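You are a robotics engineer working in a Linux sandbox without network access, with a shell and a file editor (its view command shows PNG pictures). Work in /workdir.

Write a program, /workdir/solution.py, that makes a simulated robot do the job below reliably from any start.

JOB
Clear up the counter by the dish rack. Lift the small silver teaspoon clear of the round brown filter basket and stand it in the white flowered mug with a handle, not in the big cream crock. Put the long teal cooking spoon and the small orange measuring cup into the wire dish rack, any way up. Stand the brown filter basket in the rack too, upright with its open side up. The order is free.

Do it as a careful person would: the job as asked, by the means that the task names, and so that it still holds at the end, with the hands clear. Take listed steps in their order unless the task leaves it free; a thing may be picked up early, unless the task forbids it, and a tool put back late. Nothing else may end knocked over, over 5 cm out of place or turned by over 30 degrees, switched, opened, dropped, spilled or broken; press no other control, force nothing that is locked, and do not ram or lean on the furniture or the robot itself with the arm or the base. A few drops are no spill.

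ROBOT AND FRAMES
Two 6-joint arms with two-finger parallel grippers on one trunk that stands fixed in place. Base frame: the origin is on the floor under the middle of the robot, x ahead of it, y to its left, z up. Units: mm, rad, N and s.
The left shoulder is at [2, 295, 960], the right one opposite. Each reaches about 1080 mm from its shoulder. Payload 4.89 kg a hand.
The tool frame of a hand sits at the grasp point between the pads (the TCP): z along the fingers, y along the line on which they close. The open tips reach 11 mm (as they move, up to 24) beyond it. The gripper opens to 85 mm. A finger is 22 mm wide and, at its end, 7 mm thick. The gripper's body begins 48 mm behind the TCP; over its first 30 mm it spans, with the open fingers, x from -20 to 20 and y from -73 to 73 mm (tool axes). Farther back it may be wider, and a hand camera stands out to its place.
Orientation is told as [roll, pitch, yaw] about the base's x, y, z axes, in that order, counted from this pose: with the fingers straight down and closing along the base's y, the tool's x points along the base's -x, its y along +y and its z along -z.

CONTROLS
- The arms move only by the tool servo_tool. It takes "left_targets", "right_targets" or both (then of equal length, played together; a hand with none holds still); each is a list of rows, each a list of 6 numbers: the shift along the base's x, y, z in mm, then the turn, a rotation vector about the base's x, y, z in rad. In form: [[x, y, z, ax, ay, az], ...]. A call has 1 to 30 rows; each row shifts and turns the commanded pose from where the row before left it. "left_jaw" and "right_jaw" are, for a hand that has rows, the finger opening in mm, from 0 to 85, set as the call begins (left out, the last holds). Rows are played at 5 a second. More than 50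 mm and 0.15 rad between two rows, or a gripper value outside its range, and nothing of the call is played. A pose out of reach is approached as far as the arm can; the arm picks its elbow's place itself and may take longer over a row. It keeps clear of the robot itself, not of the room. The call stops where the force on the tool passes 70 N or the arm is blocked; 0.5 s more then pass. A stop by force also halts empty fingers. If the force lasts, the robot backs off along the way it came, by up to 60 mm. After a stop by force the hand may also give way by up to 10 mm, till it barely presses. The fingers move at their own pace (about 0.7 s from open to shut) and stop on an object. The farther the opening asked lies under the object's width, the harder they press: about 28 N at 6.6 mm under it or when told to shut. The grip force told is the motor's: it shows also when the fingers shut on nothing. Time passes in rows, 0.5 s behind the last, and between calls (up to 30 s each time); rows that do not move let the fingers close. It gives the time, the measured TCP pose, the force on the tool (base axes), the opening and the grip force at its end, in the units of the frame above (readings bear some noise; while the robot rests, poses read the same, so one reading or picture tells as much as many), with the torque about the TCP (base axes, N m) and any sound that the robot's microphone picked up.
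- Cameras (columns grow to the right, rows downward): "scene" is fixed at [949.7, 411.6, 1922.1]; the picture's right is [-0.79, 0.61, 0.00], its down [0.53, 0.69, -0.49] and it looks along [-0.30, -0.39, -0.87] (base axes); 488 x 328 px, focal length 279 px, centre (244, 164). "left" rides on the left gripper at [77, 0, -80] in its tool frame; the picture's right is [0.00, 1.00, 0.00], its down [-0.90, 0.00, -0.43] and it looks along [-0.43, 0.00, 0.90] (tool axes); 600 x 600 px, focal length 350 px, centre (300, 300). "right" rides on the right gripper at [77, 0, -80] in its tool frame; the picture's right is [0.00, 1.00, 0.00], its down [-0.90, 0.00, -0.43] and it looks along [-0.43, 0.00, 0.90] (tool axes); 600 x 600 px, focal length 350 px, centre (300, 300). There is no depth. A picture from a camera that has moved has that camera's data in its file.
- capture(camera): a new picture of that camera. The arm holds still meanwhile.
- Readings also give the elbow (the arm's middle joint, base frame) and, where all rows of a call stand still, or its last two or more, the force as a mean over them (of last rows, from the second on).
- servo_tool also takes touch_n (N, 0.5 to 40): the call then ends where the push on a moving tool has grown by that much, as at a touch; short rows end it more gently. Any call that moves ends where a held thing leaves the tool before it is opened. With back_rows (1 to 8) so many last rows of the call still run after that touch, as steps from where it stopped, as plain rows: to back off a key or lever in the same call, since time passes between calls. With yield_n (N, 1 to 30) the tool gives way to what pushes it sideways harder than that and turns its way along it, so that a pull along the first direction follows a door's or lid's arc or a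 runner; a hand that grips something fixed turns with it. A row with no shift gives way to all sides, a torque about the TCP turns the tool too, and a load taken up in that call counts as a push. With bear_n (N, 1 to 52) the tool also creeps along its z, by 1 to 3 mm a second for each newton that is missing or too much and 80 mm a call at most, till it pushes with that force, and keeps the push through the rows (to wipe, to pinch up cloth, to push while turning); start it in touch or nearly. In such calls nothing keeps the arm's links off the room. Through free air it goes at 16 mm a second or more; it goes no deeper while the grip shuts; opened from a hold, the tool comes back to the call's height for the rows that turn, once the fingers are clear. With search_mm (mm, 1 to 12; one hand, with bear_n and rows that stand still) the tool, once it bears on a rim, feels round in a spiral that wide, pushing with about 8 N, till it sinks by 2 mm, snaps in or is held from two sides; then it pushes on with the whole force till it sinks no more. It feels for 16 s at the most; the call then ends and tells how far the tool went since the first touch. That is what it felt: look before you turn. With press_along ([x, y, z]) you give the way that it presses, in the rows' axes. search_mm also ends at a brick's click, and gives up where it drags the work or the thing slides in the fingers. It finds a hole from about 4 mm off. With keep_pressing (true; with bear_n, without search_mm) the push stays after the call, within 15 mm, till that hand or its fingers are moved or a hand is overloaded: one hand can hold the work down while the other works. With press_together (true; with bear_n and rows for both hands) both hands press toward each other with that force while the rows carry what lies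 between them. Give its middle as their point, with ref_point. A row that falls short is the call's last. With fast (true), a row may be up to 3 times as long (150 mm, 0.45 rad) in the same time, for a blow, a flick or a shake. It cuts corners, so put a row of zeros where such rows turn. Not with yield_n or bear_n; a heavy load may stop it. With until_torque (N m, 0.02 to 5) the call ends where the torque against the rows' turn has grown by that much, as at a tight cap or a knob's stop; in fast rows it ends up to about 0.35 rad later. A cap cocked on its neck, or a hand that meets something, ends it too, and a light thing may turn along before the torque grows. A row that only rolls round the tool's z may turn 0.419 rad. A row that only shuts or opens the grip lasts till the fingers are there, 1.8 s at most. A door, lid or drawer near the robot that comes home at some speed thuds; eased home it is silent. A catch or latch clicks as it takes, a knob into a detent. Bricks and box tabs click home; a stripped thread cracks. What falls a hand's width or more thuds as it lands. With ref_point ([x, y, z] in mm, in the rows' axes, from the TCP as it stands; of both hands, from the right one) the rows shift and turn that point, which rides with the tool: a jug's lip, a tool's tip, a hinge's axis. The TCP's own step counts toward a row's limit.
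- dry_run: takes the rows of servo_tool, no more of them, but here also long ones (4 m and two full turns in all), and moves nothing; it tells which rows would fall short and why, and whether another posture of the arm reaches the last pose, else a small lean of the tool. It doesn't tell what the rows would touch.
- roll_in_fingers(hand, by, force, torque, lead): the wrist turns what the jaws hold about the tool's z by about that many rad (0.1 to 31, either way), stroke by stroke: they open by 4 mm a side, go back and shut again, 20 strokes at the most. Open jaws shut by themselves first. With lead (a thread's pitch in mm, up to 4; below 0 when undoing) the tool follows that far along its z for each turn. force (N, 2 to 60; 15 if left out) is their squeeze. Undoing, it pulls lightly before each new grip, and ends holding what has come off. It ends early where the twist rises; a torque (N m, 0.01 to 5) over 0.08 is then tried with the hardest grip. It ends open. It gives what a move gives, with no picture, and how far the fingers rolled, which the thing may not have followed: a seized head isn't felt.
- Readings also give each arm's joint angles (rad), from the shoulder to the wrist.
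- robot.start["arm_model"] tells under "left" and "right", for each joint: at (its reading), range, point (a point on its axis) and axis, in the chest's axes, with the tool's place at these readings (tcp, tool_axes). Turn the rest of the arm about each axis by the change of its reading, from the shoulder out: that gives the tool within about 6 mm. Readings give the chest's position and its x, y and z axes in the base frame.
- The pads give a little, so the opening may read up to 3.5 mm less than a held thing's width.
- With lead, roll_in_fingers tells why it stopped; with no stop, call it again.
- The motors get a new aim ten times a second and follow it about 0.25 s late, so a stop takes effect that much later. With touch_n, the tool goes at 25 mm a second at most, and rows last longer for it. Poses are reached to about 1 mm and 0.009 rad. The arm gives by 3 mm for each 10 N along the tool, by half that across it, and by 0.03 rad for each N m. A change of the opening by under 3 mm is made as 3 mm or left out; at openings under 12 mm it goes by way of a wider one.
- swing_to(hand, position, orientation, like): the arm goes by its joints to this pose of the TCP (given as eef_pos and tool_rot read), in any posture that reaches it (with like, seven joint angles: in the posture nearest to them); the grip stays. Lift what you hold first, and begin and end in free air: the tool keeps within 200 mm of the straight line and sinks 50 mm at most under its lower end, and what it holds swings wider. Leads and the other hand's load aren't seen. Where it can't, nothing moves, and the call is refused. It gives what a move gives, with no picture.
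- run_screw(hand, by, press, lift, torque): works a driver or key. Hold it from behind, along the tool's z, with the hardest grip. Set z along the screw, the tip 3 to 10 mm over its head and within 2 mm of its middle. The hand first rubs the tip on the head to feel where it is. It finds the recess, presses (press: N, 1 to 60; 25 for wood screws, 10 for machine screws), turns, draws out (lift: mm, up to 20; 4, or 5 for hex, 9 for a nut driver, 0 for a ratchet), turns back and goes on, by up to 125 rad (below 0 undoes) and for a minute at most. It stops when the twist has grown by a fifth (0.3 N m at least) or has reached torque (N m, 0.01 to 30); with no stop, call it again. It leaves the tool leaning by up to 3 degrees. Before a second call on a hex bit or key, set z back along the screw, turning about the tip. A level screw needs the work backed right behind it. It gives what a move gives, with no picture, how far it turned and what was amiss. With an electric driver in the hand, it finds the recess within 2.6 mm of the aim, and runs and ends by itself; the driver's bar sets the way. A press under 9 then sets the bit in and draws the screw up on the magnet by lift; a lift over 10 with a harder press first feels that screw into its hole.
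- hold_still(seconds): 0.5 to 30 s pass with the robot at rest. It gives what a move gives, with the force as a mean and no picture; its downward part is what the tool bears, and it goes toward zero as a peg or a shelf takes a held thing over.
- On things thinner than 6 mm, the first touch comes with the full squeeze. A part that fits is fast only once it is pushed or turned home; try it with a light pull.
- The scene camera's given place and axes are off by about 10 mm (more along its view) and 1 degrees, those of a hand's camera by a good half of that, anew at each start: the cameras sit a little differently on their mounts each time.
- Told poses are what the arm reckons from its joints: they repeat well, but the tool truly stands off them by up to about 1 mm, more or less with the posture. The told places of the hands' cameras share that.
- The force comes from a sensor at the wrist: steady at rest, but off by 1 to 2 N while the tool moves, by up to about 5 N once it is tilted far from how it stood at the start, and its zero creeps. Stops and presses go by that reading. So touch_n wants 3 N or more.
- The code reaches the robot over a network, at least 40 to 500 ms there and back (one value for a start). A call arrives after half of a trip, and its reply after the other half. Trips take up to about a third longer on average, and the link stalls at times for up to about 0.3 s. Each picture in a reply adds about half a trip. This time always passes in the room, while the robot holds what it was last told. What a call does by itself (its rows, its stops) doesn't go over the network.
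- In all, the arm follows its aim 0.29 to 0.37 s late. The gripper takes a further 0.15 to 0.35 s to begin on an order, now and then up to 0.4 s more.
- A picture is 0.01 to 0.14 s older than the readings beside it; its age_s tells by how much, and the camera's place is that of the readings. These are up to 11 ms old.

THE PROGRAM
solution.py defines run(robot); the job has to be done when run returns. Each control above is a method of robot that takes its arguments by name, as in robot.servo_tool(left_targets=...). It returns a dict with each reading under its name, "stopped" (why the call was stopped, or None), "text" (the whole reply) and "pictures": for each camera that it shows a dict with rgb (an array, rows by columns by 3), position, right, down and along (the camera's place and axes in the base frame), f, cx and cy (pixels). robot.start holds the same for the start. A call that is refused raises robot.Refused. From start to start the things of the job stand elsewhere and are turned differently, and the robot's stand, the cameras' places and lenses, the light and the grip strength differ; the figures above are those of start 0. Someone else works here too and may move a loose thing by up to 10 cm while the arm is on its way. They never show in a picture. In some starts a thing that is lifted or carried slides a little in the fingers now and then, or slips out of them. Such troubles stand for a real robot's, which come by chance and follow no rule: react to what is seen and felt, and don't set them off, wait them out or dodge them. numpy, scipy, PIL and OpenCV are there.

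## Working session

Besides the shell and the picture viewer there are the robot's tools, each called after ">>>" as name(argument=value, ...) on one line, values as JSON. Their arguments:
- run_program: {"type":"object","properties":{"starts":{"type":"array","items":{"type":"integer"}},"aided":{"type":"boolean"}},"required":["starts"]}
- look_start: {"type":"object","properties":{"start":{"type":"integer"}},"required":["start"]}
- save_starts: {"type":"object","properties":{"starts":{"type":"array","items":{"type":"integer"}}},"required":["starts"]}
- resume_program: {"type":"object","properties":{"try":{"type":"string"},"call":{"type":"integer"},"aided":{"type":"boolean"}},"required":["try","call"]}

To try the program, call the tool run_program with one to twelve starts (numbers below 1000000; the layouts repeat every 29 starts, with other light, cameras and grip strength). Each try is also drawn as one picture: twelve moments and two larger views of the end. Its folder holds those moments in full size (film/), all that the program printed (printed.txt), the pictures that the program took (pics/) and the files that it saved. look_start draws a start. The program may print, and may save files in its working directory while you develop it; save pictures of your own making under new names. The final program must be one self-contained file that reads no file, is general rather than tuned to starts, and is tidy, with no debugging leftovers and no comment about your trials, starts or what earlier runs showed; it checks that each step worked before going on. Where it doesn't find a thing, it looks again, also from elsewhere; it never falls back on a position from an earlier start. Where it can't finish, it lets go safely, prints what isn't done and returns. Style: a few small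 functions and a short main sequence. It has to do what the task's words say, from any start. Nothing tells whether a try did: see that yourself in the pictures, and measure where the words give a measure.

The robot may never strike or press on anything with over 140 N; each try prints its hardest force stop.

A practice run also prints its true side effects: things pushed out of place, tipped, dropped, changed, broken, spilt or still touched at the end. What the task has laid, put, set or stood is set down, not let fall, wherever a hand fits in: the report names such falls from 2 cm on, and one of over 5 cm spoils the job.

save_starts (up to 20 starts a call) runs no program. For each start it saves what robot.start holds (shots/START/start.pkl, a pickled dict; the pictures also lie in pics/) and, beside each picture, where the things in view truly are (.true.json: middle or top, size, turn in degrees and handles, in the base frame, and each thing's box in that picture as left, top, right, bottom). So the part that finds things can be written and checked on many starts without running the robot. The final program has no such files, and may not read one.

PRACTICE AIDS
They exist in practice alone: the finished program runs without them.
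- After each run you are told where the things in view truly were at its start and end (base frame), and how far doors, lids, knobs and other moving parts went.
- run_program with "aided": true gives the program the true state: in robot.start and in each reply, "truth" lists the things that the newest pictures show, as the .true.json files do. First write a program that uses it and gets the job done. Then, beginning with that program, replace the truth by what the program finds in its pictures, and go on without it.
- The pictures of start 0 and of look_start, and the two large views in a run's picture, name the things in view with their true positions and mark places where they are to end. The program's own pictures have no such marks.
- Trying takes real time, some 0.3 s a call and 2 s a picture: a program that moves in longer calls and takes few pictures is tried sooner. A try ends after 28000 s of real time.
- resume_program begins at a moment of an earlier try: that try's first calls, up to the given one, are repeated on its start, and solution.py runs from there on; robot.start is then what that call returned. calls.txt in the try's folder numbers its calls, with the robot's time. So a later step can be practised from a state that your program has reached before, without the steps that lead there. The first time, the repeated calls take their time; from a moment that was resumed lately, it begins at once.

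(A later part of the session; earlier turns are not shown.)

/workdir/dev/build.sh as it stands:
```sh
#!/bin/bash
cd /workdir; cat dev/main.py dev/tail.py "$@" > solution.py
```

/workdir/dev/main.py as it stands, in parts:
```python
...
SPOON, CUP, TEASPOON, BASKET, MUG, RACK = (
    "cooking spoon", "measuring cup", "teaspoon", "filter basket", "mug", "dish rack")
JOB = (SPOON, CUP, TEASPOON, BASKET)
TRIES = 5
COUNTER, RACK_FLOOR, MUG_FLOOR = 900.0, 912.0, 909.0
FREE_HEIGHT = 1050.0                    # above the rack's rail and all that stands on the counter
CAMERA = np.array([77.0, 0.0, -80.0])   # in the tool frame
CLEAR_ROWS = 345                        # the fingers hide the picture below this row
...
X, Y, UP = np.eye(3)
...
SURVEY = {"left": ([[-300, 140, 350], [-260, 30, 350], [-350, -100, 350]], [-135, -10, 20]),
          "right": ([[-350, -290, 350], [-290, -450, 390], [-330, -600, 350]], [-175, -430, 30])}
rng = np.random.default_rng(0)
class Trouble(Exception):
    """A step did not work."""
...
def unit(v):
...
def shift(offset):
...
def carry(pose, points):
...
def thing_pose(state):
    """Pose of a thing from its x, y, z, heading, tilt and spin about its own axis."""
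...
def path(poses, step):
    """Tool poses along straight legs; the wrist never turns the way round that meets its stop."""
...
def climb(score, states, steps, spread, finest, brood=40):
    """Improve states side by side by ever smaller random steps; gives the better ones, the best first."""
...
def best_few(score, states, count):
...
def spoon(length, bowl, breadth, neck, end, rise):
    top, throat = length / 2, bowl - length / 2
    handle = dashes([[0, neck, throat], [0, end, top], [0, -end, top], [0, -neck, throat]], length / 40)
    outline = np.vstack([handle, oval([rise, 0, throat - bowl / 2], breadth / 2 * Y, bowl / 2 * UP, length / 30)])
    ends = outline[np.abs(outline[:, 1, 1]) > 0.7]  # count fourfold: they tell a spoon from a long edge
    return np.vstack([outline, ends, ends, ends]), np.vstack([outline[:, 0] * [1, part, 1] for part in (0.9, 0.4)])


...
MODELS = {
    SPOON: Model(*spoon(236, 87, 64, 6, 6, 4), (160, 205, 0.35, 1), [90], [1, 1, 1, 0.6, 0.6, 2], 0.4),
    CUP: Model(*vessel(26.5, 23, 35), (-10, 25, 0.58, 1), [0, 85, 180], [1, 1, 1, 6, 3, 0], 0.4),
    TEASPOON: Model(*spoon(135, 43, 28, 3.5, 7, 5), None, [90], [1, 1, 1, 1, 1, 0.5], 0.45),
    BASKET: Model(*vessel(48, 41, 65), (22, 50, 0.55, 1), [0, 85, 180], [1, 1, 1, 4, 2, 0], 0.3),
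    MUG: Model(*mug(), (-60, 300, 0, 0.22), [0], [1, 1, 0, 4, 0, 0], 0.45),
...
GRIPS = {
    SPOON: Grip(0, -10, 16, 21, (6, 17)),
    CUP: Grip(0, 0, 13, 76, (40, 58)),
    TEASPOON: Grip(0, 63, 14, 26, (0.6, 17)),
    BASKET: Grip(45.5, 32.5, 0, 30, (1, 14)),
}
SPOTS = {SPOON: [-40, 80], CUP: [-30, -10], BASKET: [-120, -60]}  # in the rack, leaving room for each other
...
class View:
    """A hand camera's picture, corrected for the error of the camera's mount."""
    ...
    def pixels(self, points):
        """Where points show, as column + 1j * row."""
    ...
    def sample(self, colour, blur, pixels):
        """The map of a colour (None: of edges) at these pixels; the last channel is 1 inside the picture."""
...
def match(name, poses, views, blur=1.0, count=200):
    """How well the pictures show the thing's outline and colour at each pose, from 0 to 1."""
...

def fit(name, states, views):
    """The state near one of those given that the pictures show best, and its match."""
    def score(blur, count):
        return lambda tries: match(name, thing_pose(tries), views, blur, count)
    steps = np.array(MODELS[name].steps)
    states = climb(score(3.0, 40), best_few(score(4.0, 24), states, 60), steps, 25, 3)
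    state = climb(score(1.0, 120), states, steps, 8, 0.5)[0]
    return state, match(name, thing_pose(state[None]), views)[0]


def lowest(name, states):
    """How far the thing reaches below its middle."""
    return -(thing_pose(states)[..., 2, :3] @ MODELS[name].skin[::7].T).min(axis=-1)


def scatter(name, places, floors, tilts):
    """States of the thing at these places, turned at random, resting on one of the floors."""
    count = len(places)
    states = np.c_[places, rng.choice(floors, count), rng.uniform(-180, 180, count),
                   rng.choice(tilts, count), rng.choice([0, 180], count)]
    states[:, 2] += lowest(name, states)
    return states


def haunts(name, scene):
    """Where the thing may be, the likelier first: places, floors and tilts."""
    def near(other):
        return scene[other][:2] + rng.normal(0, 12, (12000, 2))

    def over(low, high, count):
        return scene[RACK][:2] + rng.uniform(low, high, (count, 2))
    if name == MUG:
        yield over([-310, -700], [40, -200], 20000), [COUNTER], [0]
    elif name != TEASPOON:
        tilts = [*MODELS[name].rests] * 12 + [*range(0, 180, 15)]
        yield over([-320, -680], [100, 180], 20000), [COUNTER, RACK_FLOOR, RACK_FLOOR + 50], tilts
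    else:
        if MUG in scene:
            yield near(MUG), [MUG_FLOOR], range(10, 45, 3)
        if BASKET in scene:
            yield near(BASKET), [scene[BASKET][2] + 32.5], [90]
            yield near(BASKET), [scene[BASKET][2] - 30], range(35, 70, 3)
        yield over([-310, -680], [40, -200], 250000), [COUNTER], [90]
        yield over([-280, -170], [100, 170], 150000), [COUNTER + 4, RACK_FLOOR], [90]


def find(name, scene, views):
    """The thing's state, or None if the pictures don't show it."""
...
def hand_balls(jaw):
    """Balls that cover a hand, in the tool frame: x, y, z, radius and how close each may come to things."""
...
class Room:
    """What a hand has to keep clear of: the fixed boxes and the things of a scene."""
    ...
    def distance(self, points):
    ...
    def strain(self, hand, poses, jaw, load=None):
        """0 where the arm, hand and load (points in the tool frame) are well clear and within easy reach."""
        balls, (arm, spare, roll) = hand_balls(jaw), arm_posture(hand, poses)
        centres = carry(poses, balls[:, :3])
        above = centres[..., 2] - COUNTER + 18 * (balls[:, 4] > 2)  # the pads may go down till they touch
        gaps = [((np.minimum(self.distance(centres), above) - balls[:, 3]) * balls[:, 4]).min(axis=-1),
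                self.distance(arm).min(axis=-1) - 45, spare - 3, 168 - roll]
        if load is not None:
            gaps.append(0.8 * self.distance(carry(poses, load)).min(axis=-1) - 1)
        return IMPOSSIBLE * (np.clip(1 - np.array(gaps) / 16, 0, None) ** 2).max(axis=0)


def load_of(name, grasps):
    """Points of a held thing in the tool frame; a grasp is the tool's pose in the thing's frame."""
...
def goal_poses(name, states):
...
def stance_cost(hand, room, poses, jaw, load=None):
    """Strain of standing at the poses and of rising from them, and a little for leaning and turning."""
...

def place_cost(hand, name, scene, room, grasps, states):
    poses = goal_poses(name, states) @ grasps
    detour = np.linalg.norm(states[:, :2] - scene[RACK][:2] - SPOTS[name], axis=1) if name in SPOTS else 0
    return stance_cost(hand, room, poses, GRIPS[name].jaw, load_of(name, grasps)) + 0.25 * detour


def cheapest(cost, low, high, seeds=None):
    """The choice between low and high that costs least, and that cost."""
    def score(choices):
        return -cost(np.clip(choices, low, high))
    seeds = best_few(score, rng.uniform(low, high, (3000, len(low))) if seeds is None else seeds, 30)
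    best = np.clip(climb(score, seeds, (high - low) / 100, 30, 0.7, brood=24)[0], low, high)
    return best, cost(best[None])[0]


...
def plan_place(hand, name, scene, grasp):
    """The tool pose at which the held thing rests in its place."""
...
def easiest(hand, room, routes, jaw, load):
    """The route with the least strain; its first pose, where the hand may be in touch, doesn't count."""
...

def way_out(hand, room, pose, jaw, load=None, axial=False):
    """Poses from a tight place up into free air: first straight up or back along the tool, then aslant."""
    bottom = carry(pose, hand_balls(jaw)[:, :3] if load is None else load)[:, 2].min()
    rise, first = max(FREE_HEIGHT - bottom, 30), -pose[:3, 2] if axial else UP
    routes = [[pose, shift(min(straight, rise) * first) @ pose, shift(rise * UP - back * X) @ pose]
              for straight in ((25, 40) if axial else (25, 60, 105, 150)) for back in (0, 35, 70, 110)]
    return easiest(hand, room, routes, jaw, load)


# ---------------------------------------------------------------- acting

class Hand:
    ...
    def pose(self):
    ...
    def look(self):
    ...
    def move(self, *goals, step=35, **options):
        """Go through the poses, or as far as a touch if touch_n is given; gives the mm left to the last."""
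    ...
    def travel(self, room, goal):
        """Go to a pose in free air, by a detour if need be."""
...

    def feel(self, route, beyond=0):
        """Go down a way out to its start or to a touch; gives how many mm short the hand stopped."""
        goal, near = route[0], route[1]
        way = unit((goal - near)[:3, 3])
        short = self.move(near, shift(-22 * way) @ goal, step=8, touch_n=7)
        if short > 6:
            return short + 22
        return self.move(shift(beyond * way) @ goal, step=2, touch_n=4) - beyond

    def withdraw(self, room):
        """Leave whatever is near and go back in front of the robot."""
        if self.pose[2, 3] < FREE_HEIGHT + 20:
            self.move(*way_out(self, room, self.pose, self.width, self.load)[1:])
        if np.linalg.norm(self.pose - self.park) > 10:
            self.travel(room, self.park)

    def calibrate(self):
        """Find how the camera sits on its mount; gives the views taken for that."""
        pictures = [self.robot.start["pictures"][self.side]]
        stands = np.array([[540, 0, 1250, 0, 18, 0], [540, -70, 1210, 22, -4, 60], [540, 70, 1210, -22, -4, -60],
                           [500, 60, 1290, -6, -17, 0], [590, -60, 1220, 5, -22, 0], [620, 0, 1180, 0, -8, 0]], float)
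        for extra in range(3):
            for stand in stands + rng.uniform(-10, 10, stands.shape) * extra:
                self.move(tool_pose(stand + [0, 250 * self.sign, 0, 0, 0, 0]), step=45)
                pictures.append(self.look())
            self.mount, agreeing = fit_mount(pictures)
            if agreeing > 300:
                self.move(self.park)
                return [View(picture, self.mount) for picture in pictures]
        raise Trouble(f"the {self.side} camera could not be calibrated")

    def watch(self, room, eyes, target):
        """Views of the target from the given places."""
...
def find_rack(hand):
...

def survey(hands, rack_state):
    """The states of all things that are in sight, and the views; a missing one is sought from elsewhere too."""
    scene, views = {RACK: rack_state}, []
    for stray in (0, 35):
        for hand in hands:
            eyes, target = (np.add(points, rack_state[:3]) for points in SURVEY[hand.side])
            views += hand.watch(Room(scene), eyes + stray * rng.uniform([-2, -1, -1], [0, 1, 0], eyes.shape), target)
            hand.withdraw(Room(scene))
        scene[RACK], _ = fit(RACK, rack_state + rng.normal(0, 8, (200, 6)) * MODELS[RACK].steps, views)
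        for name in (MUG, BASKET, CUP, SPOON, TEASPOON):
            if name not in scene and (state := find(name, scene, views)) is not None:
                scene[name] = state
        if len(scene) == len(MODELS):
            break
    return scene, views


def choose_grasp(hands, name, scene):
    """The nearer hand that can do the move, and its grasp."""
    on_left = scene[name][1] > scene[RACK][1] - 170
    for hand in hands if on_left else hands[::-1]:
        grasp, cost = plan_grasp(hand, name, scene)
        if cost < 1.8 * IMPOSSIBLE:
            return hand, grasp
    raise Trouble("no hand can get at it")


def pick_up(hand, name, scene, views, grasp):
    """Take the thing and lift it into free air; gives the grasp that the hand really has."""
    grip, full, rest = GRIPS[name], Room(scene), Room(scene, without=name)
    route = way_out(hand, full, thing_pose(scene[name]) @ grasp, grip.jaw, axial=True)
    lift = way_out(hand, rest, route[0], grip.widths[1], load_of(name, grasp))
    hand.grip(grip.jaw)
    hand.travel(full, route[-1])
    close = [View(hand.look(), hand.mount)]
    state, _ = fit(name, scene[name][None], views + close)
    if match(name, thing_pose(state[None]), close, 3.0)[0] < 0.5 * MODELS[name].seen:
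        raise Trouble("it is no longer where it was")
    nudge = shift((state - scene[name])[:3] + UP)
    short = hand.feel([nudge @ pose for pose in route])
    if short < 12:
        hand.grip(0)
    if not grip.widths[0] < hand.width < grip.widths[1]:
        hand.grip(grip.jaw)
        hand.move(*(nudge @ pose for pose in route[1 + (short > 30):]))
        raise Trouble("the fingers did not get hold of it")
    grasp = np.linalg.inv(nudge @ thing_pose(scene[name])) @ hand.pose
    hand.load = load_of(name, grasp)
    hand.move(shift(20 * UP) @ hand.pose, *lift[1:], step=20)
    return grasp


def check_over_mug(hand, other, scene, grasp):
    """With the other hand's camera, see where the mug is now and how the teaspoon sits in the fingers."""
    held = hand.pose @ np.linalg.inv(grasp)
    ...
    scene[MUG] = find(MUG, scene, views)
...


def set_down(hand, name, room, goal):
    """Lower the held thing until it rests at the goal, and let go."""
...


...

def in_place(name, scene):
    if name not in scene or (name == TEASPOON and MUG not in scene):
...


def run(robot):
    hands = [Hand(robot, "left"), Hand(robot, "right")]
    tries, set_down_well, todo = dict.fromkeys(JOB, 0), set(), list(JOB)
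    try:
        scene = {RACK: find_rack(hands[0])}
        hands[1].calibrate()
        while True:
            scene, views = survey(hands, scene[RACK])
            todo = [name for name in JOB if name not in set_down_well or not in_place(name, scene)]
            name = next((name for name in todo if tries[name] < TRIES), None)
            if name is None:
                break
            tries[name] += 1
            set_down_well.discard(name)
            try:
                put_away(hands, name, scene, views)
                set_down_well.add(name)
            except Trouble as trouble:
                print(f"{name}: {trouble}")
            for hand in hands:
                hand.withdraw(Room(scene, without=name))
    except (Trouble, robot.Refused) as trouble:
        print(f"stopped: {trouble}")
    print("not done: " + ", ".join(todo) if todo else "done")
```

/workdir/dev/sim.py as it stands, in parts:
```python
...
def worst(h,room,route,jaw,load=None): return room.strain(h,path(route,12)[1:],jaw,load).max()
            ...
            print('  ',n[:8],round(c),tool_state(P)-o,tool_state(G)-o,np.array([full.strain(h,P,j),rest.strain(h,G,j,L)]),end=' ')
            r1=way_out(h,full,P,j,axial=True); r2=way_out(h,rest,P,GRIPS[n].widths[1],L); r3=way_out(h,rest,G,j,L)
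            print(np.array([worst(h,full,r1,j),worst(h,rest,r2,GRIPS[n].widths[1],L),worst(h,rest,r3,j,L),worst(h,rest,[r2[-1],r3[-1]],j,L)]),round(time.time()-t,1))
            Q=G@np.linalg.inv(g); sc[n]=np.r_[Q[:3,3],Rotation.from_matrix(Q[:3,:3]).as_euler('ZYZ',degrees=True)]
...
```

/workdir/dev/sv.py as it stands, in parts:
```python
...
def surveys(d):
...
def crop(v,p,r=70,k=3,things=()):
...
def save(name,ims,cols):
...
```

View /tmp/a.png

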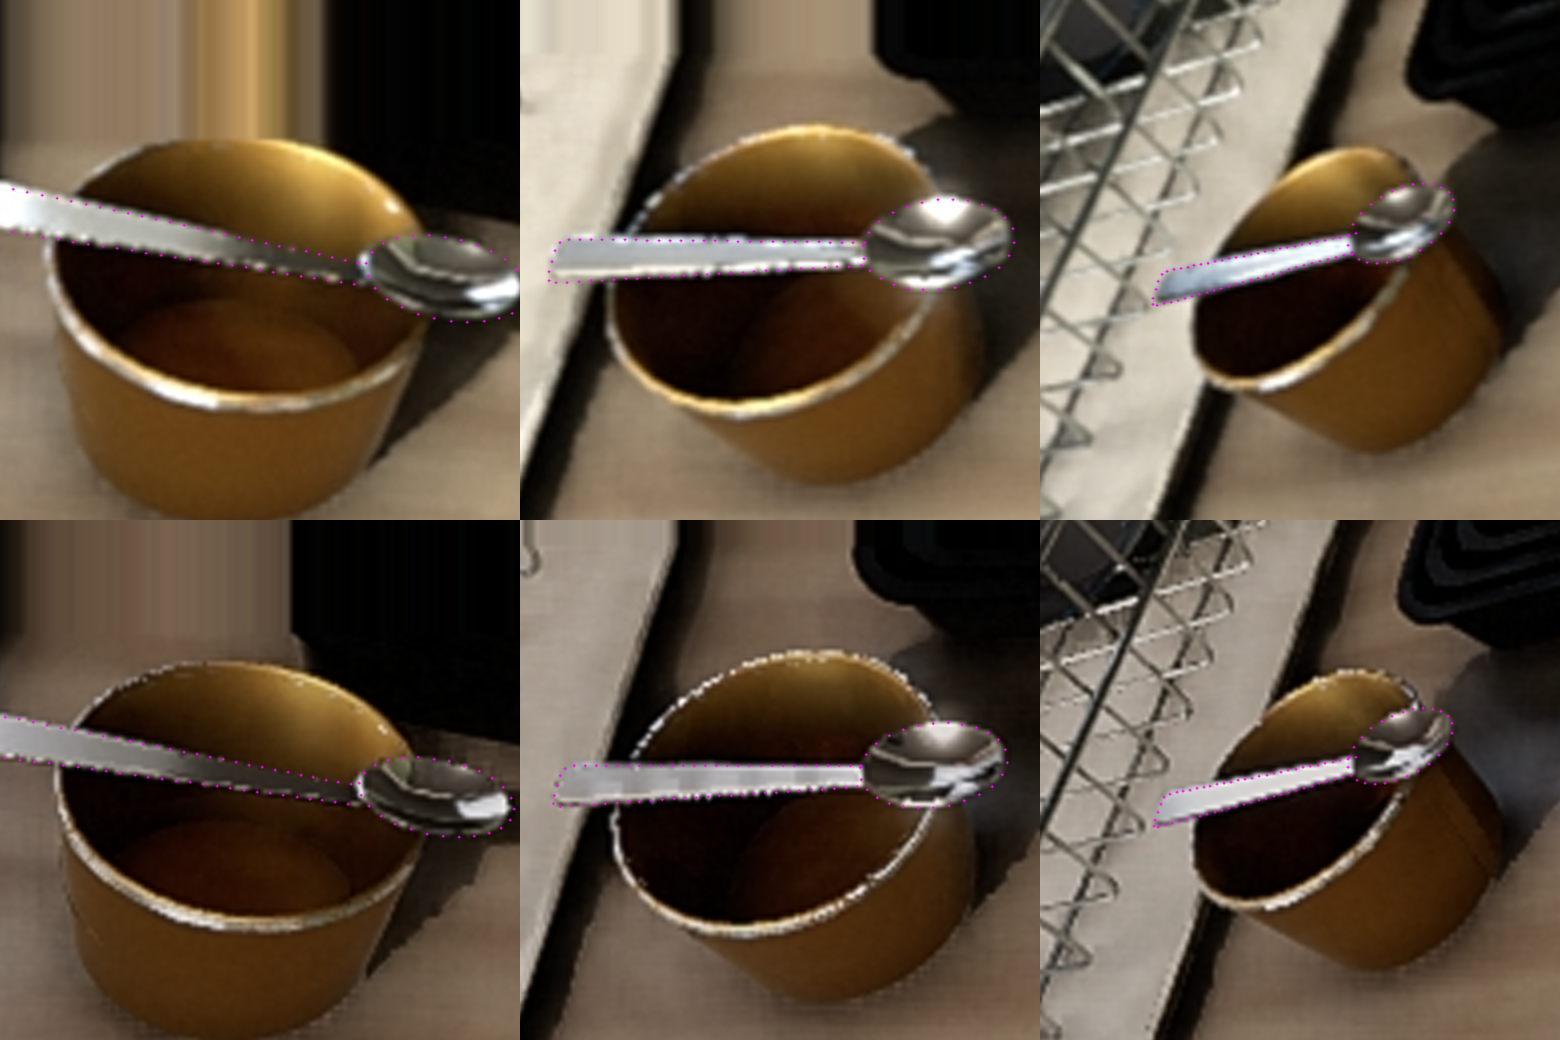

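```bash
cd /workdir && cp dev/main.py dev/main_v1.py && python3 - <<'EOF'
import re
s=open('dev/main.py').read()
old=s[s.index('def fit(name, states, views):'):s.index('def lowest(')]
new='''def fit(name, states, views):
    """The state in the range of those given that the pictures show best, and its match."""
    def score(blur, count):
        return lambda tries: match(name, thing_pose(np.clip(tries, low, high)), views, blur, count)
    steps = np.array(MODELS[name].steps)
    low, high = states.min(axis=0) - 10 * steps, states.max(axis=0) + 10 * steps
    states = climb(score(3.0, 40), best_few(score(4.0, 24), states, 60), steps, 25, 3)
    state = np.clip(climb(score(1.0, 120), np.clip(states, low, high), steps, 8, 0.5)[0], low, high)
    return state, match(name, thing_pose(state[None]), views)[0]


'''
s=s.replace(old,new)
s=s.replace("rng.choice(tilts, count), rng.choice([0, 180], count)]","rng.choice(tilts, count), np.full(count, 180)]")
s=s.replace("[90], [1, 1, 1, 1, 1, 0.5], 0.45)","[90], [1, 1, 0.6, 1, 0.6, 1], 0.45)")
open('dev/main.py','w').write(s)
EOF
cat > /tmp/t1.py <<'EOF'
import sys,time; sys.path.insert(0,'/workdir/dev')
from sv import *
import sim
for col in (None,(-60,300,0,0.22),(-60,300,0,0.3)):
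  MODELS[TEASPOON]=MODELS[TEASPOON]._replace(colour=col); print(col)
  for d,s in [('009_start0',0),('009_start9',9)]:
    sc,V=surveys(d)[0]
    for k,(pl,fl,ti) in enumerate(haunts(TEASPOON,sc)):
        t0=time.time(); st,m=fit(TEASPOON,scatter(TEASPOON,pl,fl,ti),V); print('  ',k,st,round(m,2),round(time.time()-t0,1))
EOF
python3 /tmp/t1.py
```

```text
None
   0 [ 859. -379.  979.  181.   35.  176.] 0.4 1.1
   1 [ 859. -145.  969.   90.   90.  174.] 0.43 0.9
   2 [ 828. -142.  944.  166.   37.  183.] 0.39 0.9
   3 [ 645. -237.  902.  -97.   84.  170.] 0.27 4.2
   4 [837. 158. 906.  77.  84. 174.] 0.31 2.8
   0 [ 876. -414.  978.  175.   31.  177.] 0.39 1.1
   1 [ 910. -192.  969.   90.   91.  176.] 0.43 0.9
   2 [ 878. -193.  945.  160.   38.  190.] 0.37 0.8
   3 [ 700. -311.  906. -100.   96.  170.] 0.24 4.3
   4 [825. 146. 910. -95.  93. 170.] 0.32 3.5
(-60, 300, 0, 0.22)
   0 [ 788. -369.  966.  176.   25.  170.] 0.54 1.7
   1 [ 859. -145.  969.   90.   91.  178.] 0.48 1.3
   2 [ 866. -123.  956. -158.   38.  170.] 0.42 1.3
   3 [ 812. -425.  906.  -55.   86.  170.] 0.31 5.9
   4 [1012.  114.  918. -101.   84.  170.] 0.55 3.8
   0 [ 874. -416.  977.  171.   30.  176.] 0.54 1.5
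   1 [ 910. -192.  969.   90.   91.  179.] 0.44 1.2
   2 [ 926. -154.  945. -153.   41.  170.] 0.37 1.1
   3 [1042. -105.  906.  172.   96.  170.] 0.33 5.6
   4 [823. 147. 910. -99.  93. 170.] 0.56 3.8
(-60, 300, 0, 0.3)
   0 [ 816. -383.  975.  174.   31.  170.] 0.58 1.5
   1 [ 859. -145.  969.   90.   90.  179.] 0.56 1.2
   2 [ 866. -123.  955. -159.   38.  170.] 0.49 1.2
   3 [ 656. -288.  902.  -90.   89.  170.] 0.39 6.2
   4 [1012.  114.  918. -101.   84.  170.] 0.55 4.1
   0 [ 875. -414.  977.  176.   31.  174.] 0.59 1.6
   1 [ 910. -192.  969.   90.   91.  180.] 0.54 1.2
   2 [ 915. -170.  957. -159.   37.  170.] 0.48 1.3
   3 [ 785. -105.  906.  -22.   93.  170.] 0.35 6.6
   4 [823. 147. 910. -99.  93. 170.] 0.56 4.4
```

```bash
cd /workdir && cat > /tmp/t1.py <<'EOF'
import sys,time; sys.path.insert(0,'/workdir/dev')
from sv import *
import sim
np.set_printoptions(precision=2)
ims=[]
for d,s,st in [('009_start0',0,[859.5,-145,969,90,90,176]),('009_start9',9,[910,-192,969,90,90.5,178])]:
    sc,V=surveys(d)[0]; st,_=fit(TEASPOON,np.array([st],float),V)
    o=MODELS[TEASPOON].outline; P=thing_pose(st)
    z=o[:,0,2]; end=np.abs(o[:,1,1])>.7
    parts={'side+':(z>-24)&~end&(o[:,0,1]>0),'side-':(z>-24)&~end&(o[:,0,1]<0),'hend':(z>60)&end,'bowl':(z<-24)&~end,'tip':(z<-50)&end,'throat':(z>-50)&(z<-20)&end}
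    print({k:int(m.sum()) for k,m in parts.items()})
    for v in V:
        at=v.pixels(np.float32(carry(P,o[:,0])))[None]; way=np.exp(2j*np.angle(v.pixels(np.float32(carry(P,o.sum(1))))-at)); e=v.sample(None,1.0,at)[0]; sc_=-e[:,0]*way.real[0]-e[:,1]*way.imag[0]
        print(np.array([sc_[m].mean() for m in parts.values()]),e[:,2].mean().round(2))
    for v in V[3:6]:
        L=v.layers[None,1.0]; a=np.angle(L[...,0]+1j*L[...,1]); m=np.hypot(L[...,0],L[...,1])
        v.rgb=cv2.cvtColor(np.uint8(np.dstack([(a+np.pi)/np.pi*90,np.full_like(m,255),255*np.clip(m,0,1)])),cv2.COLOR_HSV2RGB)
        ims.append(crop(v,st[:3],85,3))
save('/tmp/a.png',ims,3)
EOF
python3 /tmp/t1.py
```

```text
{'side+': 27, 'side-': 27, 'hend': 20, 'bowl': 16, 'tip': 20, 'throat': 20}
[0.32 0.19 0.57 0.34 0.33 0.26] 1.0
[0.32 0.44 0.42 0.08 0.   0.36] 0.78
[0.14 0.36 0.33 0.07 0.   0.25] 0.78
[0.65 0.65 0.6  0.47 0.43 0.12] 1.0
[0.64 0.76 0.53 0.56 0.65 0.24] 1.0
[ 0.66  0.79  0.35  0.47  0.72 -0.22] 1.0
{'side+': 27, 'side-': 27, 'hend': 20, 'bowl': 16, 'tip': 20, 'throat': 20}
[0.46 0.17 0.67 0.34 0.3  0.36] 1.0
[0.42 0.44 0.54 0.15 0.   0.2 ] 0.8
[0.34 0.4  0.32 0.09 0.   0.05] 0.78
[0.58 0.6  0.66 0.4  0.52 0.24] 1.0
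[0.76 0.82 0.06 0.48 0.55 0.11] 1.0
[ 0.74  0.82  0.26  0.39  0.63 -0.26] 1.0
```

View /tmp/a.png

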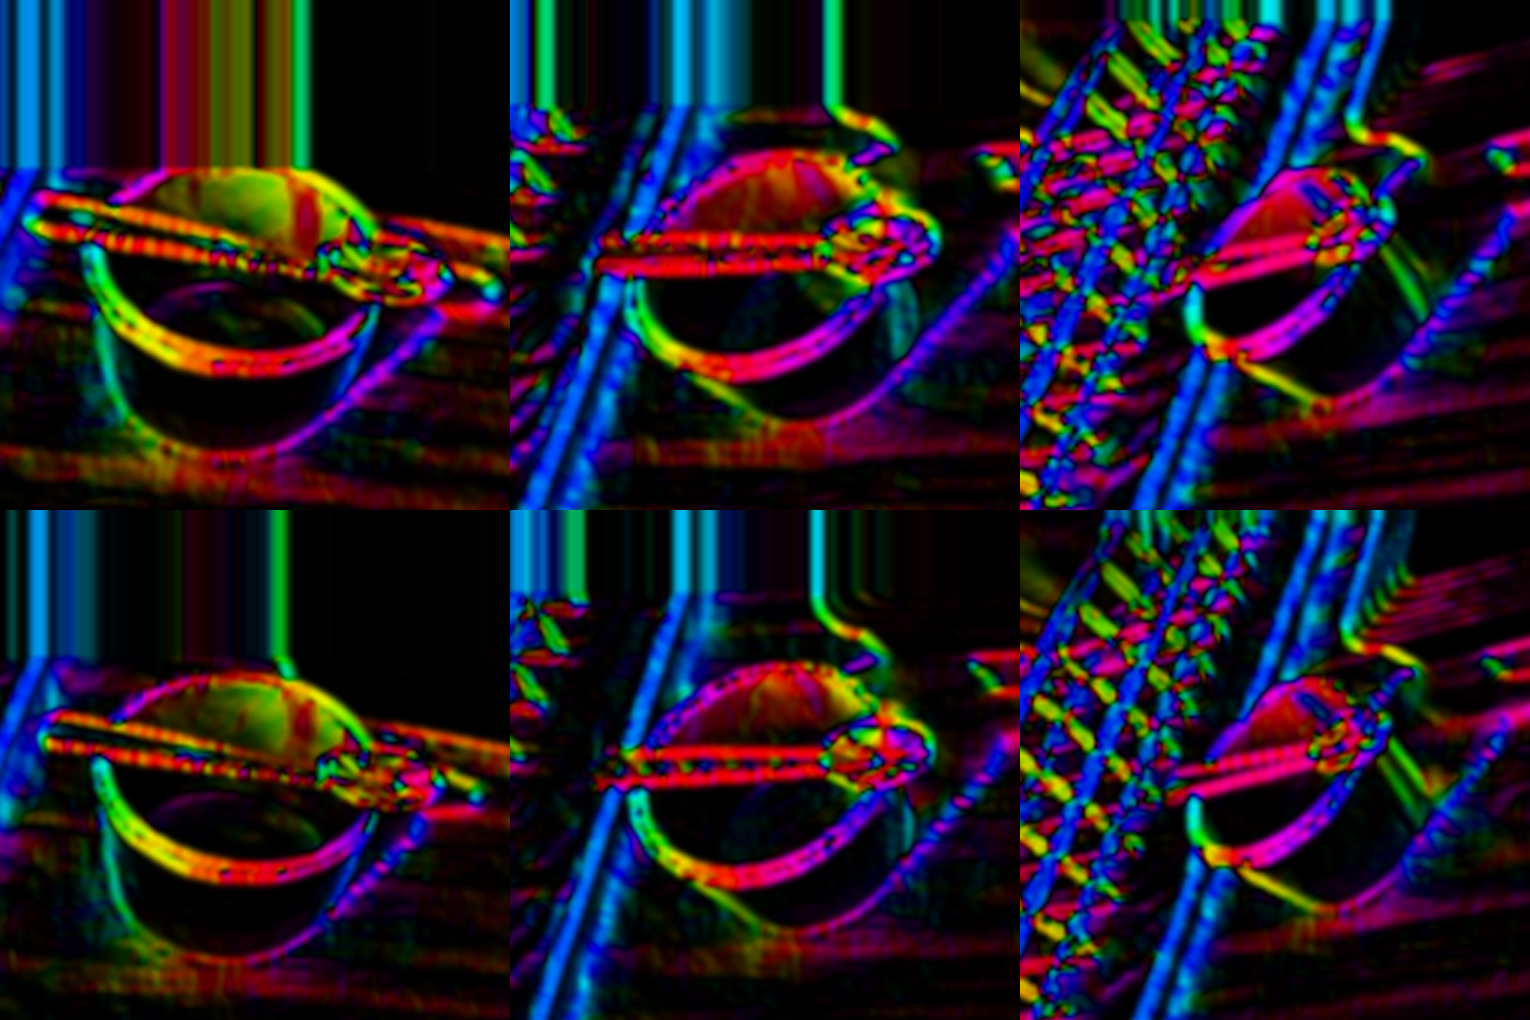

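```bash
cd /workdir && python3 - <<'EOF'
s=open('dev/main.py').read()
def rep(a,b,n=1):
    global s
    assert s.count(a)==n,(s.count(a),a); s=s.replace(a,b)
def between(a,b,new):
    global s
    i=s.index(a); j=s.index(b,i); s=s[:i]+new+s[j:]
rep("CAMERA = np.array","COUNTER_EDGE = -325.0                   # from the middle of the rack\nCAMERA = np.array")
# load stays over the counter
rep('''            gaps.append(0.8 * self.distance(carry(poses, load)).min(axis=-1) - 1)
''','''            inward = carry(self.to_rack @ poses, load)[..., 0].mean(axis=-1) - COUNTER_EDGE
            gaps += [0.8 * self.distance(carry(poses, load)).min(axis=-1) - 1, 0.2 * inward]
''')
rep('"""0 where the arm, hand and load (points in the tool frame) are well clear and within easy reach."""',
    '"""0 where all is clear, in easy reach and the load (points in the tool frame) is well over the counter."""')
between("def place_cost(","def cheapest(",'''def place_cost(hand, name, scene, room, grasps, states):
    poses, load = goal_poses(name, states) @ grasps, load_of(name, grasps)
    cost = stance_cost(hand, room, poses, GRIPS[name].jaw, load)
    if name in SPOTS:
        sprawl = np.abs(carry(poses, load)[..., :2] - scene[RACK][:2] - SPOTS[name]).max(axis=1)
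        cost += sprawl @ [0.4, 0.6]
    return cost


''')
between("def way_out(","# ---------------------------------------------------------------- acting",'''def way_out(hand, room, pose, jaw, load=None):
    """Poses from a tight place into free air: first straight up (if empty, also back along the tool), then aslant."""
    bottom = carry(pose, hand_balls(jaw)[:, :3] if load is None else load)[:, 2].min()
    rise = max(FREE_HEIGHT - bottom, 30)
    firsts = [min(straight, rise) * UP for straight in (25, 60, 105, 150)]
    if load is None:
        firsts += [-straight * pose[:3, 2] for straight in (35, 60)]
    routes = [[pose, shift(first) @ pose, shift(rise * UP - back * X) @ pose]
              for first in firsts for back in (0, 20, 55, 110)]
    return easiest(hand, room, routes, jaw, load)


''')
between("def pick_up(","def check_over_mug(",'''def sighted(hand, name, state, views):
    """Take a close look at the thing; gives its state as seen with that view added to the others."""
    view = View(hand.look(), hand.mount)
    if view.sample(None, 3.0, view.pixels(carry(thing_pose(state[None]), MODELS[name].skin)))[..., -1].mean() < 0.6:
        return state
    views.append(view)
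    state, _ = fit(name, state[None], views)
    if match(name, thing_pose(state[None]), [view], 3.0)[0] < 0.4 * MODELS[name].seen:
        raise Trouble("it is no longer where it was")
    return state


def pick_up(hand, name, scene, views, grasp):
    """Take the thing and lift it into free air; gives the grasp that the hand really has."""
    grip, full, rest = GRIPS[name], Room(scene), Room(scene, without=name)
    route = way_out(hand, full, thing_pose(scene[name]) @ grasp, grip.jaw)
    lift = way_out(hand, rest, route[0], grip.widths[1], load_of(name, grasp))
    hand.grip(grip.jaw)
    hand.travel(full, route[-1])
    state = sighted(hand, name, scene[name], views)
    short = hand.feel(route, until=45)
    if short < 6:
        state = sighted(hand, name, state, views)
        route = [shift((state - scene[name])[:3]) @ pose for pose in route]
        short = hand.feel(route)
    if short < 12:
        hand.move(shift(-min(short, 2) * UP) @ hand.pose)
        hand.grip(0)
    if not grip.widths[0] < hand.width < grip.widths[1]:
        hand.grip(grip.jaw)
        raise Trouble("the fingers did not get hold of it")
    grasp = np.linalg.inv(shift((state - scene[name])[:3]) @ thing_pose(scene[name])) @ hand.pose
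    hand.load = load_of(name, grasp)
    hand.move(shift(20 * UP) @ hand.pose, *lift[1:], step=20)
    return grasp


''')
open('dev/main.py','w').write(s)
EOF
```

```text
(no output)
```

```bash
cd /workdir && python3 - <<'EOF'
s=open('dev/main.py').read()
def rep(a,b,n=1):
    global s
    assert s.count(a)==n,(s.count(a),a); s=s.replace(a,b)
def between(a,b,new):
    global s
    i=s.index(a); j=s.index(b,i) if b else len(s); s=s[:i]+new+s[j:]
between("def way_out(","# ---------------------------------------------------------------- acting",'''def way_out(hand, room, pose, jaw, load=None):
    """Poses from a tight place into free air: straight up (if empty, or back along the tool), then aslant."""
    bottom = carry(pose, hand_balls(jaw)[:, :3] if load is None else load)[:, 2].min()
    rise = max(FREE_HEIGHT - bottom, NEAR)
    legs = [min(straight, rise) * UP for straight in (NEAR, 75, 105, 150)] + [-NEAR * pose[:3, 2]] * (load is None)
    routes = [shift([0 * UP, NEAR * unit(leg), leg, rise * UP - back * X]) @ pose
              for leg in legs for back in (0, 20, 55, 110)]
    return easiest(hand, room, routes, jaw, load)


''')
rep("CAMERA = np.array","NEAR = 45.0                             # the last stretch to a thing or a place is straight and slow\nCAMERA = np.array")
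between("    def feel(","    def withdraw(",'''    def enter(self, room, route):
        """Go in by a way out, up to its last stretch."""
        self.travel(room, route[-1])
        if self.move(route[2], route[1], step=8, touch_n=7) > 6:
            raise Trouble("something is in the way")

    def feel(self, goal, beyond=0):
        """Go straight to a pose or so far beyond it, but stop at a touch; gives the mm left to the pose."""
        way = unit((goal - self.pose)[:3, 3])
        return self.move(shift(beyond * way) @ goal, step=2, touch_n=4) - beyond

''')
between("def survey(","def choose_grasp(",'''def survey(hands, settled):
    """The states of the things, and the views. A missing thing is sought from elsewhere too, unless it is settled."""
    scene, views = {RACK: settled[RACK]}, []
    for stray in (0, 35):
        for hand in hands:
            eyes, target = (np.add(points, scene[RACK][:3]) for points in SURVEY[hand.side])
            views += hand.watch(Room(scene), eyes + stray * rng.uniform([-2, -1, -1], [0, 1, 0], eyes.shape), target)
            hand.withdraw(Room(scene))
        scene[RACK], _ = fit(RACK, scene[RACK][None], views)
        for name in (MUG, BASKET, CUP, SPOON, TEASPOON):
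            if name not in scene and (state := find(name, scene, views)) is not None:
                scene[name] = state
        if len({**settled, **scene}) == len(MODELS):
            break
    return {**settled, **scene}, views


''')
between("def sighted(","def check_over_mug(",'''def look_closely(hand, name, state, views):
    """Check that the thing is still there, if the camera sees its place; gives how far off it was reckoned."""
    close = View(hand.look(), hand.mount)
    in_sight = close.sample(None, 1.0, close.pixels(carry(thing_pose(state[None]), MODELS[name].skin)))[..., -1].mean()
    if in_sight > 0.4 and fit(name, state[None], [close])[1] < 0.6 * MODELS[name].seen:
        raise Trouble("it is no longer where it was")
    return (fit(name, state[None], views + 2 * [close])[0] - state)[:3]


def pick_up(hand, name, scene, views, grasp):
    """Take the thing and lift it into free air; gives the grasp that the hand really has."""
    grip, full, rest = GRIPS[name], Room(scene), Room(scene, without=name)
    route = way_out(hand, full, thing_pose(scene[name]) @ grasp, grip.jaw)
    lift = way_out(hand, rest, route[0], grip.widths[1], load_of(name, grasp))
    hand.grip(grip.jaw)
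    hand.enter(full, route)
    nudge = shift(look_closely(hand, name, scene[name], views) + UP)
    short = hand.feel(nudge @ route[0])
    if short < 12:
        hand.move(shift(-min(short, 2) * UP) @ hand.pose)  # bear lightly on what the thing lies on
        hand.grip(0)
    if not grip.widths[0] < hand.width < grip.widths[1]:
        hand.grip(grip.jaw)
        hand.move(*route[1:], step=20)
        raise Trouble("the fingers did not get hold of it")
    grasp = np.linalg.inv(nudge @ thing_pose(scene[name])) @ hand.pose
    hand.load = load_of(name, grasp)
    hand.move(*lift[1:], step=15)
    return grasp


''')
between("def set_down(","def in_place(",'''def set_down(hand, name, room, goal, leeway=22):
    """Lower the held thing until it rests at the goal, or at most leeway above it, and let go."""
    route = way_out(hand, room, goal, GRIPS[name].jaw, hand.load)
    hand.enter(room, route)
    if hand.feel(goal, beyond=12) > leeway:
        raise Trouble("something is in the way")
    hand.load = None
    hand.grip(GRIPS[name].jaw)
    hand.move(*route[1:], step=20)


def put_back(hand, name, room, origin):
    """Set the held thing down where it came from or, failing that, on what is below it."""
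    try:
        hand.rise(room)
        set_down(hand, name, room, origin, leeway=NEAR)
    except Trouble:
        if hand.load is not None:
            hand.feel(shift((COUNTER - hand.pose[2, 3]) * UP) @ hand.pose)
            hand.load = None
            hand.grip(GRIPS[name].jaw)


def put_away(hands, name, scene, views):
    """Move one thing to its place; if that fails on the way, put it back."""
    hand, grasp = choose_grasp(hands, name, scene)
    room = Room(scene, without=name)
    try:
        grasp = pick_up(hand, name, scene, views, grasp)
        goal = plan_place(hand, name, scene, grasp)
        if name == TEASPOON:
            hand.travel(room, way_out(hand, room, goal, GRIPS[name].jaw, hand.load)[-1])
            grasp = check_over_mug(hand, hands[hand is hands[0]], scene, grasp)
            hand.load, goal = load_of(name, grasp), plan_place(hand, name, scene, grasp)
        set_down(hand, name, Room(scene, without=name), goal)
    finally:
        if hand.load is not None:
            put_back(hand, name, Room({RACK: scene[RACK]}), thing_pose(scene[name]) @ grasp)


def hindrance(name, scene):
    """Why the thing can't be put away now, if it can't."""
    missing = [needed for needed in (name, MUG)[:1 + (name == TEASPOON)] if needed not in scene]
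    if missing:
        return f"the {missing[0]} was not found"
    if name == BASKET and TEASPOON in scene:
        offset = (scene[TEASPOON] - scene[BASKET])[:3]
        if np.hypot(*offset[:2]) < 50 and offset[2] > -20:
            return "the teaspoon is still on it"
    return None


''')
between("    def withdraw(","    def calibrate(",'''    def rise(self, room):
        if self.pose[2, 3] < FREE_HEIGHT + 20:
            self.move(*way_out(self, room, self.pose, self.width, self.load)[1:])

    def withdraw(self, room):
        """Leave whatever is near and go back in front of the robot."""
        self.rise(room)
        if np.linalg.norm(self.pose - self.park) > 10:
            self.travel(room, self.park)

''')
between("def run(robot):",None,'''def run(robot):
    hands = [Hand(robot, "left"), Hand(robot, "right")]
    tries, set_down_well, todo = dict.fromkeys(JOB, 0), set(), list(JOB)
    try:
        scene = {RACK: find_rack(hands[0])}
        hands[1].calibrate()
        while True:
            scene, views = survey(hands, {name: scene[name] for name in scene if name not in (MUG, *todo)})
            todo = [name for name in JOB if name not in set_down_well or not in_place(name, scene)]
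            choices = sorted((name for name in todo if tries[name] < TRIES), key=lambda n: bool(hindrance(n, scene)))
            if not choices:
                break
            name = choices[0]
            set_down_well.discard(name)
            tries[name] += 1
            try:
                if hindrance(name, scene):
                    tries[name] += 2
                    raise Trouble(hindrance(name, scene))
                put_away(hands, name, scene, views)
                set_down_well.add(name)
            except Trouble as trouble:
                print(f"{name}: {trouble}")
            for hand in hands:
                hand.withdraw(Room(scene, without=name))
    except (Trouble, robot.Refused) as trouble:
        print(f"stopped: {trouble}")
    print("not done: " + ", ".join(todo) if todo else "done")
''')
rep('''    ends = outline[np.abs(outline[:, 1, 1]) > 0.7]  # count fourfold: they tell a spoon from a long edge
    return np.vstack([outline, ends, ends, ends]),''','''    ends = outline[np.abs(outline[:, 0, 2]) > 0.93 * top]  # count thrice: they tell a spoon from a long edge
    return np.vstack([outline, ends, ends]),''')
rep('''        if MUG in scene:
            yield near(MUG), [MUG_FLOOR], range(10, 45, 3)
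        if BASKET in scene:
            yield near(BASKET), [scene[BASKET][2] + 32.5], [90]
''','''        if BASKET in scene:
            yield near(BASKET), [scene[BASKET][2] + 32.5], [90]
        if MUG in scene:
            yield near(MUG), [MUG_FLOOR], range(10, 45, 3)
        if BASKET in scene:
''')
rep("[90], [1, 1, 0.6, 1, 0.6, 1], 0.45)","[90], [1, 1, 0.6, 1, 0.6, 1], 0.38)")
open('dev/main.py','w').write(s)
t=open('dev/sim.py').read()
t=t.replace("r1=way_out(h,full,P,j,axial=True)","r1=way_out(h,full,P,j)").replace("worst(h,rest,[r2[-1],r3[-1]],j,L)]),","worst(h,rest,[r2[-1],r3[-1]],j,L)]),(r1[2]-r1[0])[:3,3],np.array([(r[3]-r[0])[0,3] for r in (r1,r2,r3)]),").replace("[-1]],j,L)]),round","[-1]],j,L)]),round")
open('dev/sim.py','w').write(t)
EOF
sed -i 's/^for col in.*/for col in (None,):/' /tmp/t1.py; python3 dev/sim.py 0 9 2 5 13 25
```

```text
0 [0. 0.] survey [0. 0. 0. 0. 0. 0.]
   cooking  99 [690.  89. 926.  -8. -19. -89.] [912. 211. 927.  18. -11.  -6.] [0. 0.] [0. 9. 0. 0.] [-15.   7.  42.] [  0.   0. -20.] 2.1
   measurin 77 [ 664. -186.  929.   -9.   25.   19.] [ 846.  120.  941.   23.  -13. -120.] [0. 0.] [ 0. 26.  0. 19.] [ 0.  0. 45.] [-20.   0. -20.] 3.6
   teaspoon 44 [846. -80. 969.   9. -79.  95.] [ 816. -383. 1036.  -19.  -82.  -14.] [6. 0.] [ 1. 23.  0.  0.] [-44.  -5.   8.] [ -20. -110.    0.] 6.4
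   filter b 71 [ 827. -109.  965.   18.  -17.   47.] [811. 113. 977.  -1. -25.  -1.] [0. 7.] [ 0.  0. 19.  0.] [ 0.  0. 75.] [  0.   0. -20.] 4.3
9 [ 50. -50.] survey [0. 0. 0. 0. 0. 0.]
   cooking  118 [691.  92. 925. -19. -18. -90.] [903. 215. 926.  14. -22. -11.] [8. 1.] [0. 9. 1. 0.] [-14.  14.  40.] [  0.   0. -20.] 2.8
   measurin 68 [ 673. -228.  928.   36.   17.  -64.] [ 882.  118.  940.   33.  -22. -124.] [0. 0.] [ 0. 15.  0. 10.] [ 0.  0. 45.] [  0.   0. -20.] 3.9
   teaspoon 44 [846. -80. 969.   9. -79.  95.] [ 845. -397. 1035.  -27.  -82.  -28.] [6. 0.] [ 1. 23.  0.  0.] [-44.  -5.   8.] [ -20. -110.  -20.] 7.4
   filter b 56 [ 819. -121.  965.   25.  -12.   65.] [819. 119. 977.   4. -27.   8.] [0. 0.] [0. 0. 1. 0.] [ 0.  0. 45.] [-20. -20. -20.] 5.0
2 [ 0. 50.] survey [0. 0. 0. 0. 0. 0.]
   cooking  98 [690.  88. 926.  -5. -19. -88.] [912. 213. 927.  18.  -8.  -8.] [0. 0.] [0. 9. 0. 0.] [-15.   4.  42.] [  0.   0. -20.] 2.1
   measurin 133 [ 717. -170.  930.    5.  -20.   15.] [821.  81. 942.   7. -20.  19.] [ 0. 37.] [ 0.  0. 37.  0.] [ 0.  0. 75.] [  0.   0. -55.] 3.9
   teaspoon 44 [847. -80. 970.   9. -76.  95.] [ 770. -346. 1036.    7.  -84.    3.] [4. 0.] [ 0. 20.  0.  0.] [-43.  -5.  11.] [ -55. -110.    0.] 6.3
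   filter b 71 [ 832. -104.  965.   23.  -29.   38.] [824. 125. 977.   2. -37.   4.] [0. 9.] [ 0.  0. 21.  0.] [ 0.  0. 75.] [  0.   0. -55.] 4.3
5 [ 0. 50.] survey [0. 0. 0. 0. 0. 0.]
   cooking  98 [690.  88. 926.  -5. -19. -88.] [912. 213. 927.  18.  -8.  -8.] [0. 0.] [0. 9. 0. 0.] [-15.   4.  42.] [  0.   0. -20.] 2.0
   measurin 133 [ 691. -337.  930.   -0.  -21.   -1.] [821.  81. 942.   6. -20.  17.] [ 0. 33.] [ 0.  0. 33.  0.] [ 0.  0. 75.] [  0.   0. -55.] 3.6
   teaspoon 45 [846. -80. 970.   8. -76.  95.] [ 845. -353. 1036.   -2.  -84.   -4.] [5. 0.] [ 1. 22.  0.  0.] [-43.  -5.  11.] [ -55. -110.  -20.] 6.3
   filter b 70 [857. -95. 965.   2. -36.   3.] [822. 124. 977.   3. -36.   4.] [0. 9.] [ 0.  0. 23.  0.] [ 0.  0. 75.] [  0.   0. -55.] 4.3
13 [  0. -50.] survey [0. 0. 0. 0. 0. 0.]
   cooking  101 [690.  90. 926. -11. -19. -89.] [911. 214. 927.  17. -14.  -9.] [1. 0.] [0. 9. 0. 0.] [-15.   8.  42.] [-20.   0. -20.] 2.4
   measurin 52 [ 712. -161.  928.  -33.   17.   63.] [ 912.  118.  940.   33.  -17. -117.] [0. 0.] [0. 0. 0. 5.] [ 0.  0. 45.] [  0.   0. -20.] 3.3
   teaspoon 44 [847. -81. 970.   8. -74.  95.] [ 824. -435. 1036.   11.  -84.    7.] [4. 0.] [ 1. 22.  0.  0.] [-43.  -5.  12.] [ -20. -110.    0.] 6.6
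   filter b 51 [ 830. -105.  965.   11.  -13.   40.] [817. 120. 977.   3. -17.  10.] [0. 0.] [0. 0. 0. 0.] [ 0.  0. 45.] [-20. -20. -20.] 5.0
25 [ 0. 50.] survey [0. 0. 0. 0. 0. 0.]
   cooking  98 [690.  88. 926.  -5. -19. -88.] [912. 214. 927.  18.  -8.  -8.] [0. 0.] [0. 9. 0. 0.] [-15.   4.  42.] [  0.   0. -20.] 2.3
   measurin 43 [ 820. -308.  927.  -32.  -29.  -47.] [896. 120. 939.  25. -35.  35.] [0. 0.] [0. 0. 0. 0.] [ 0.  0. 45.] [  0.   0. -20.] 3.9
   teaspoon 45 [846. -80. 969.   9. -79.  95.] [ 687. -346. 1036.   47.  -69.   35.] [5. 2.] [ 1. 22.  2.  2.] [-44.  -5.   8.] [ -20. -110.    0.] 5.9
   filter b 60 [860. -94. 965.  -0. -35.  -0.] [826. 120. 977.   5. -35.   8.] [0. 0.] [0. 0. 0. 0.] [ 0.  0. 75.] [  0.   0. -20.] 4.1<sys>:0: UserWarning: Gimbal lock detected. Setting third angle to zero since it is not possible to uniquely determine all angles.
```

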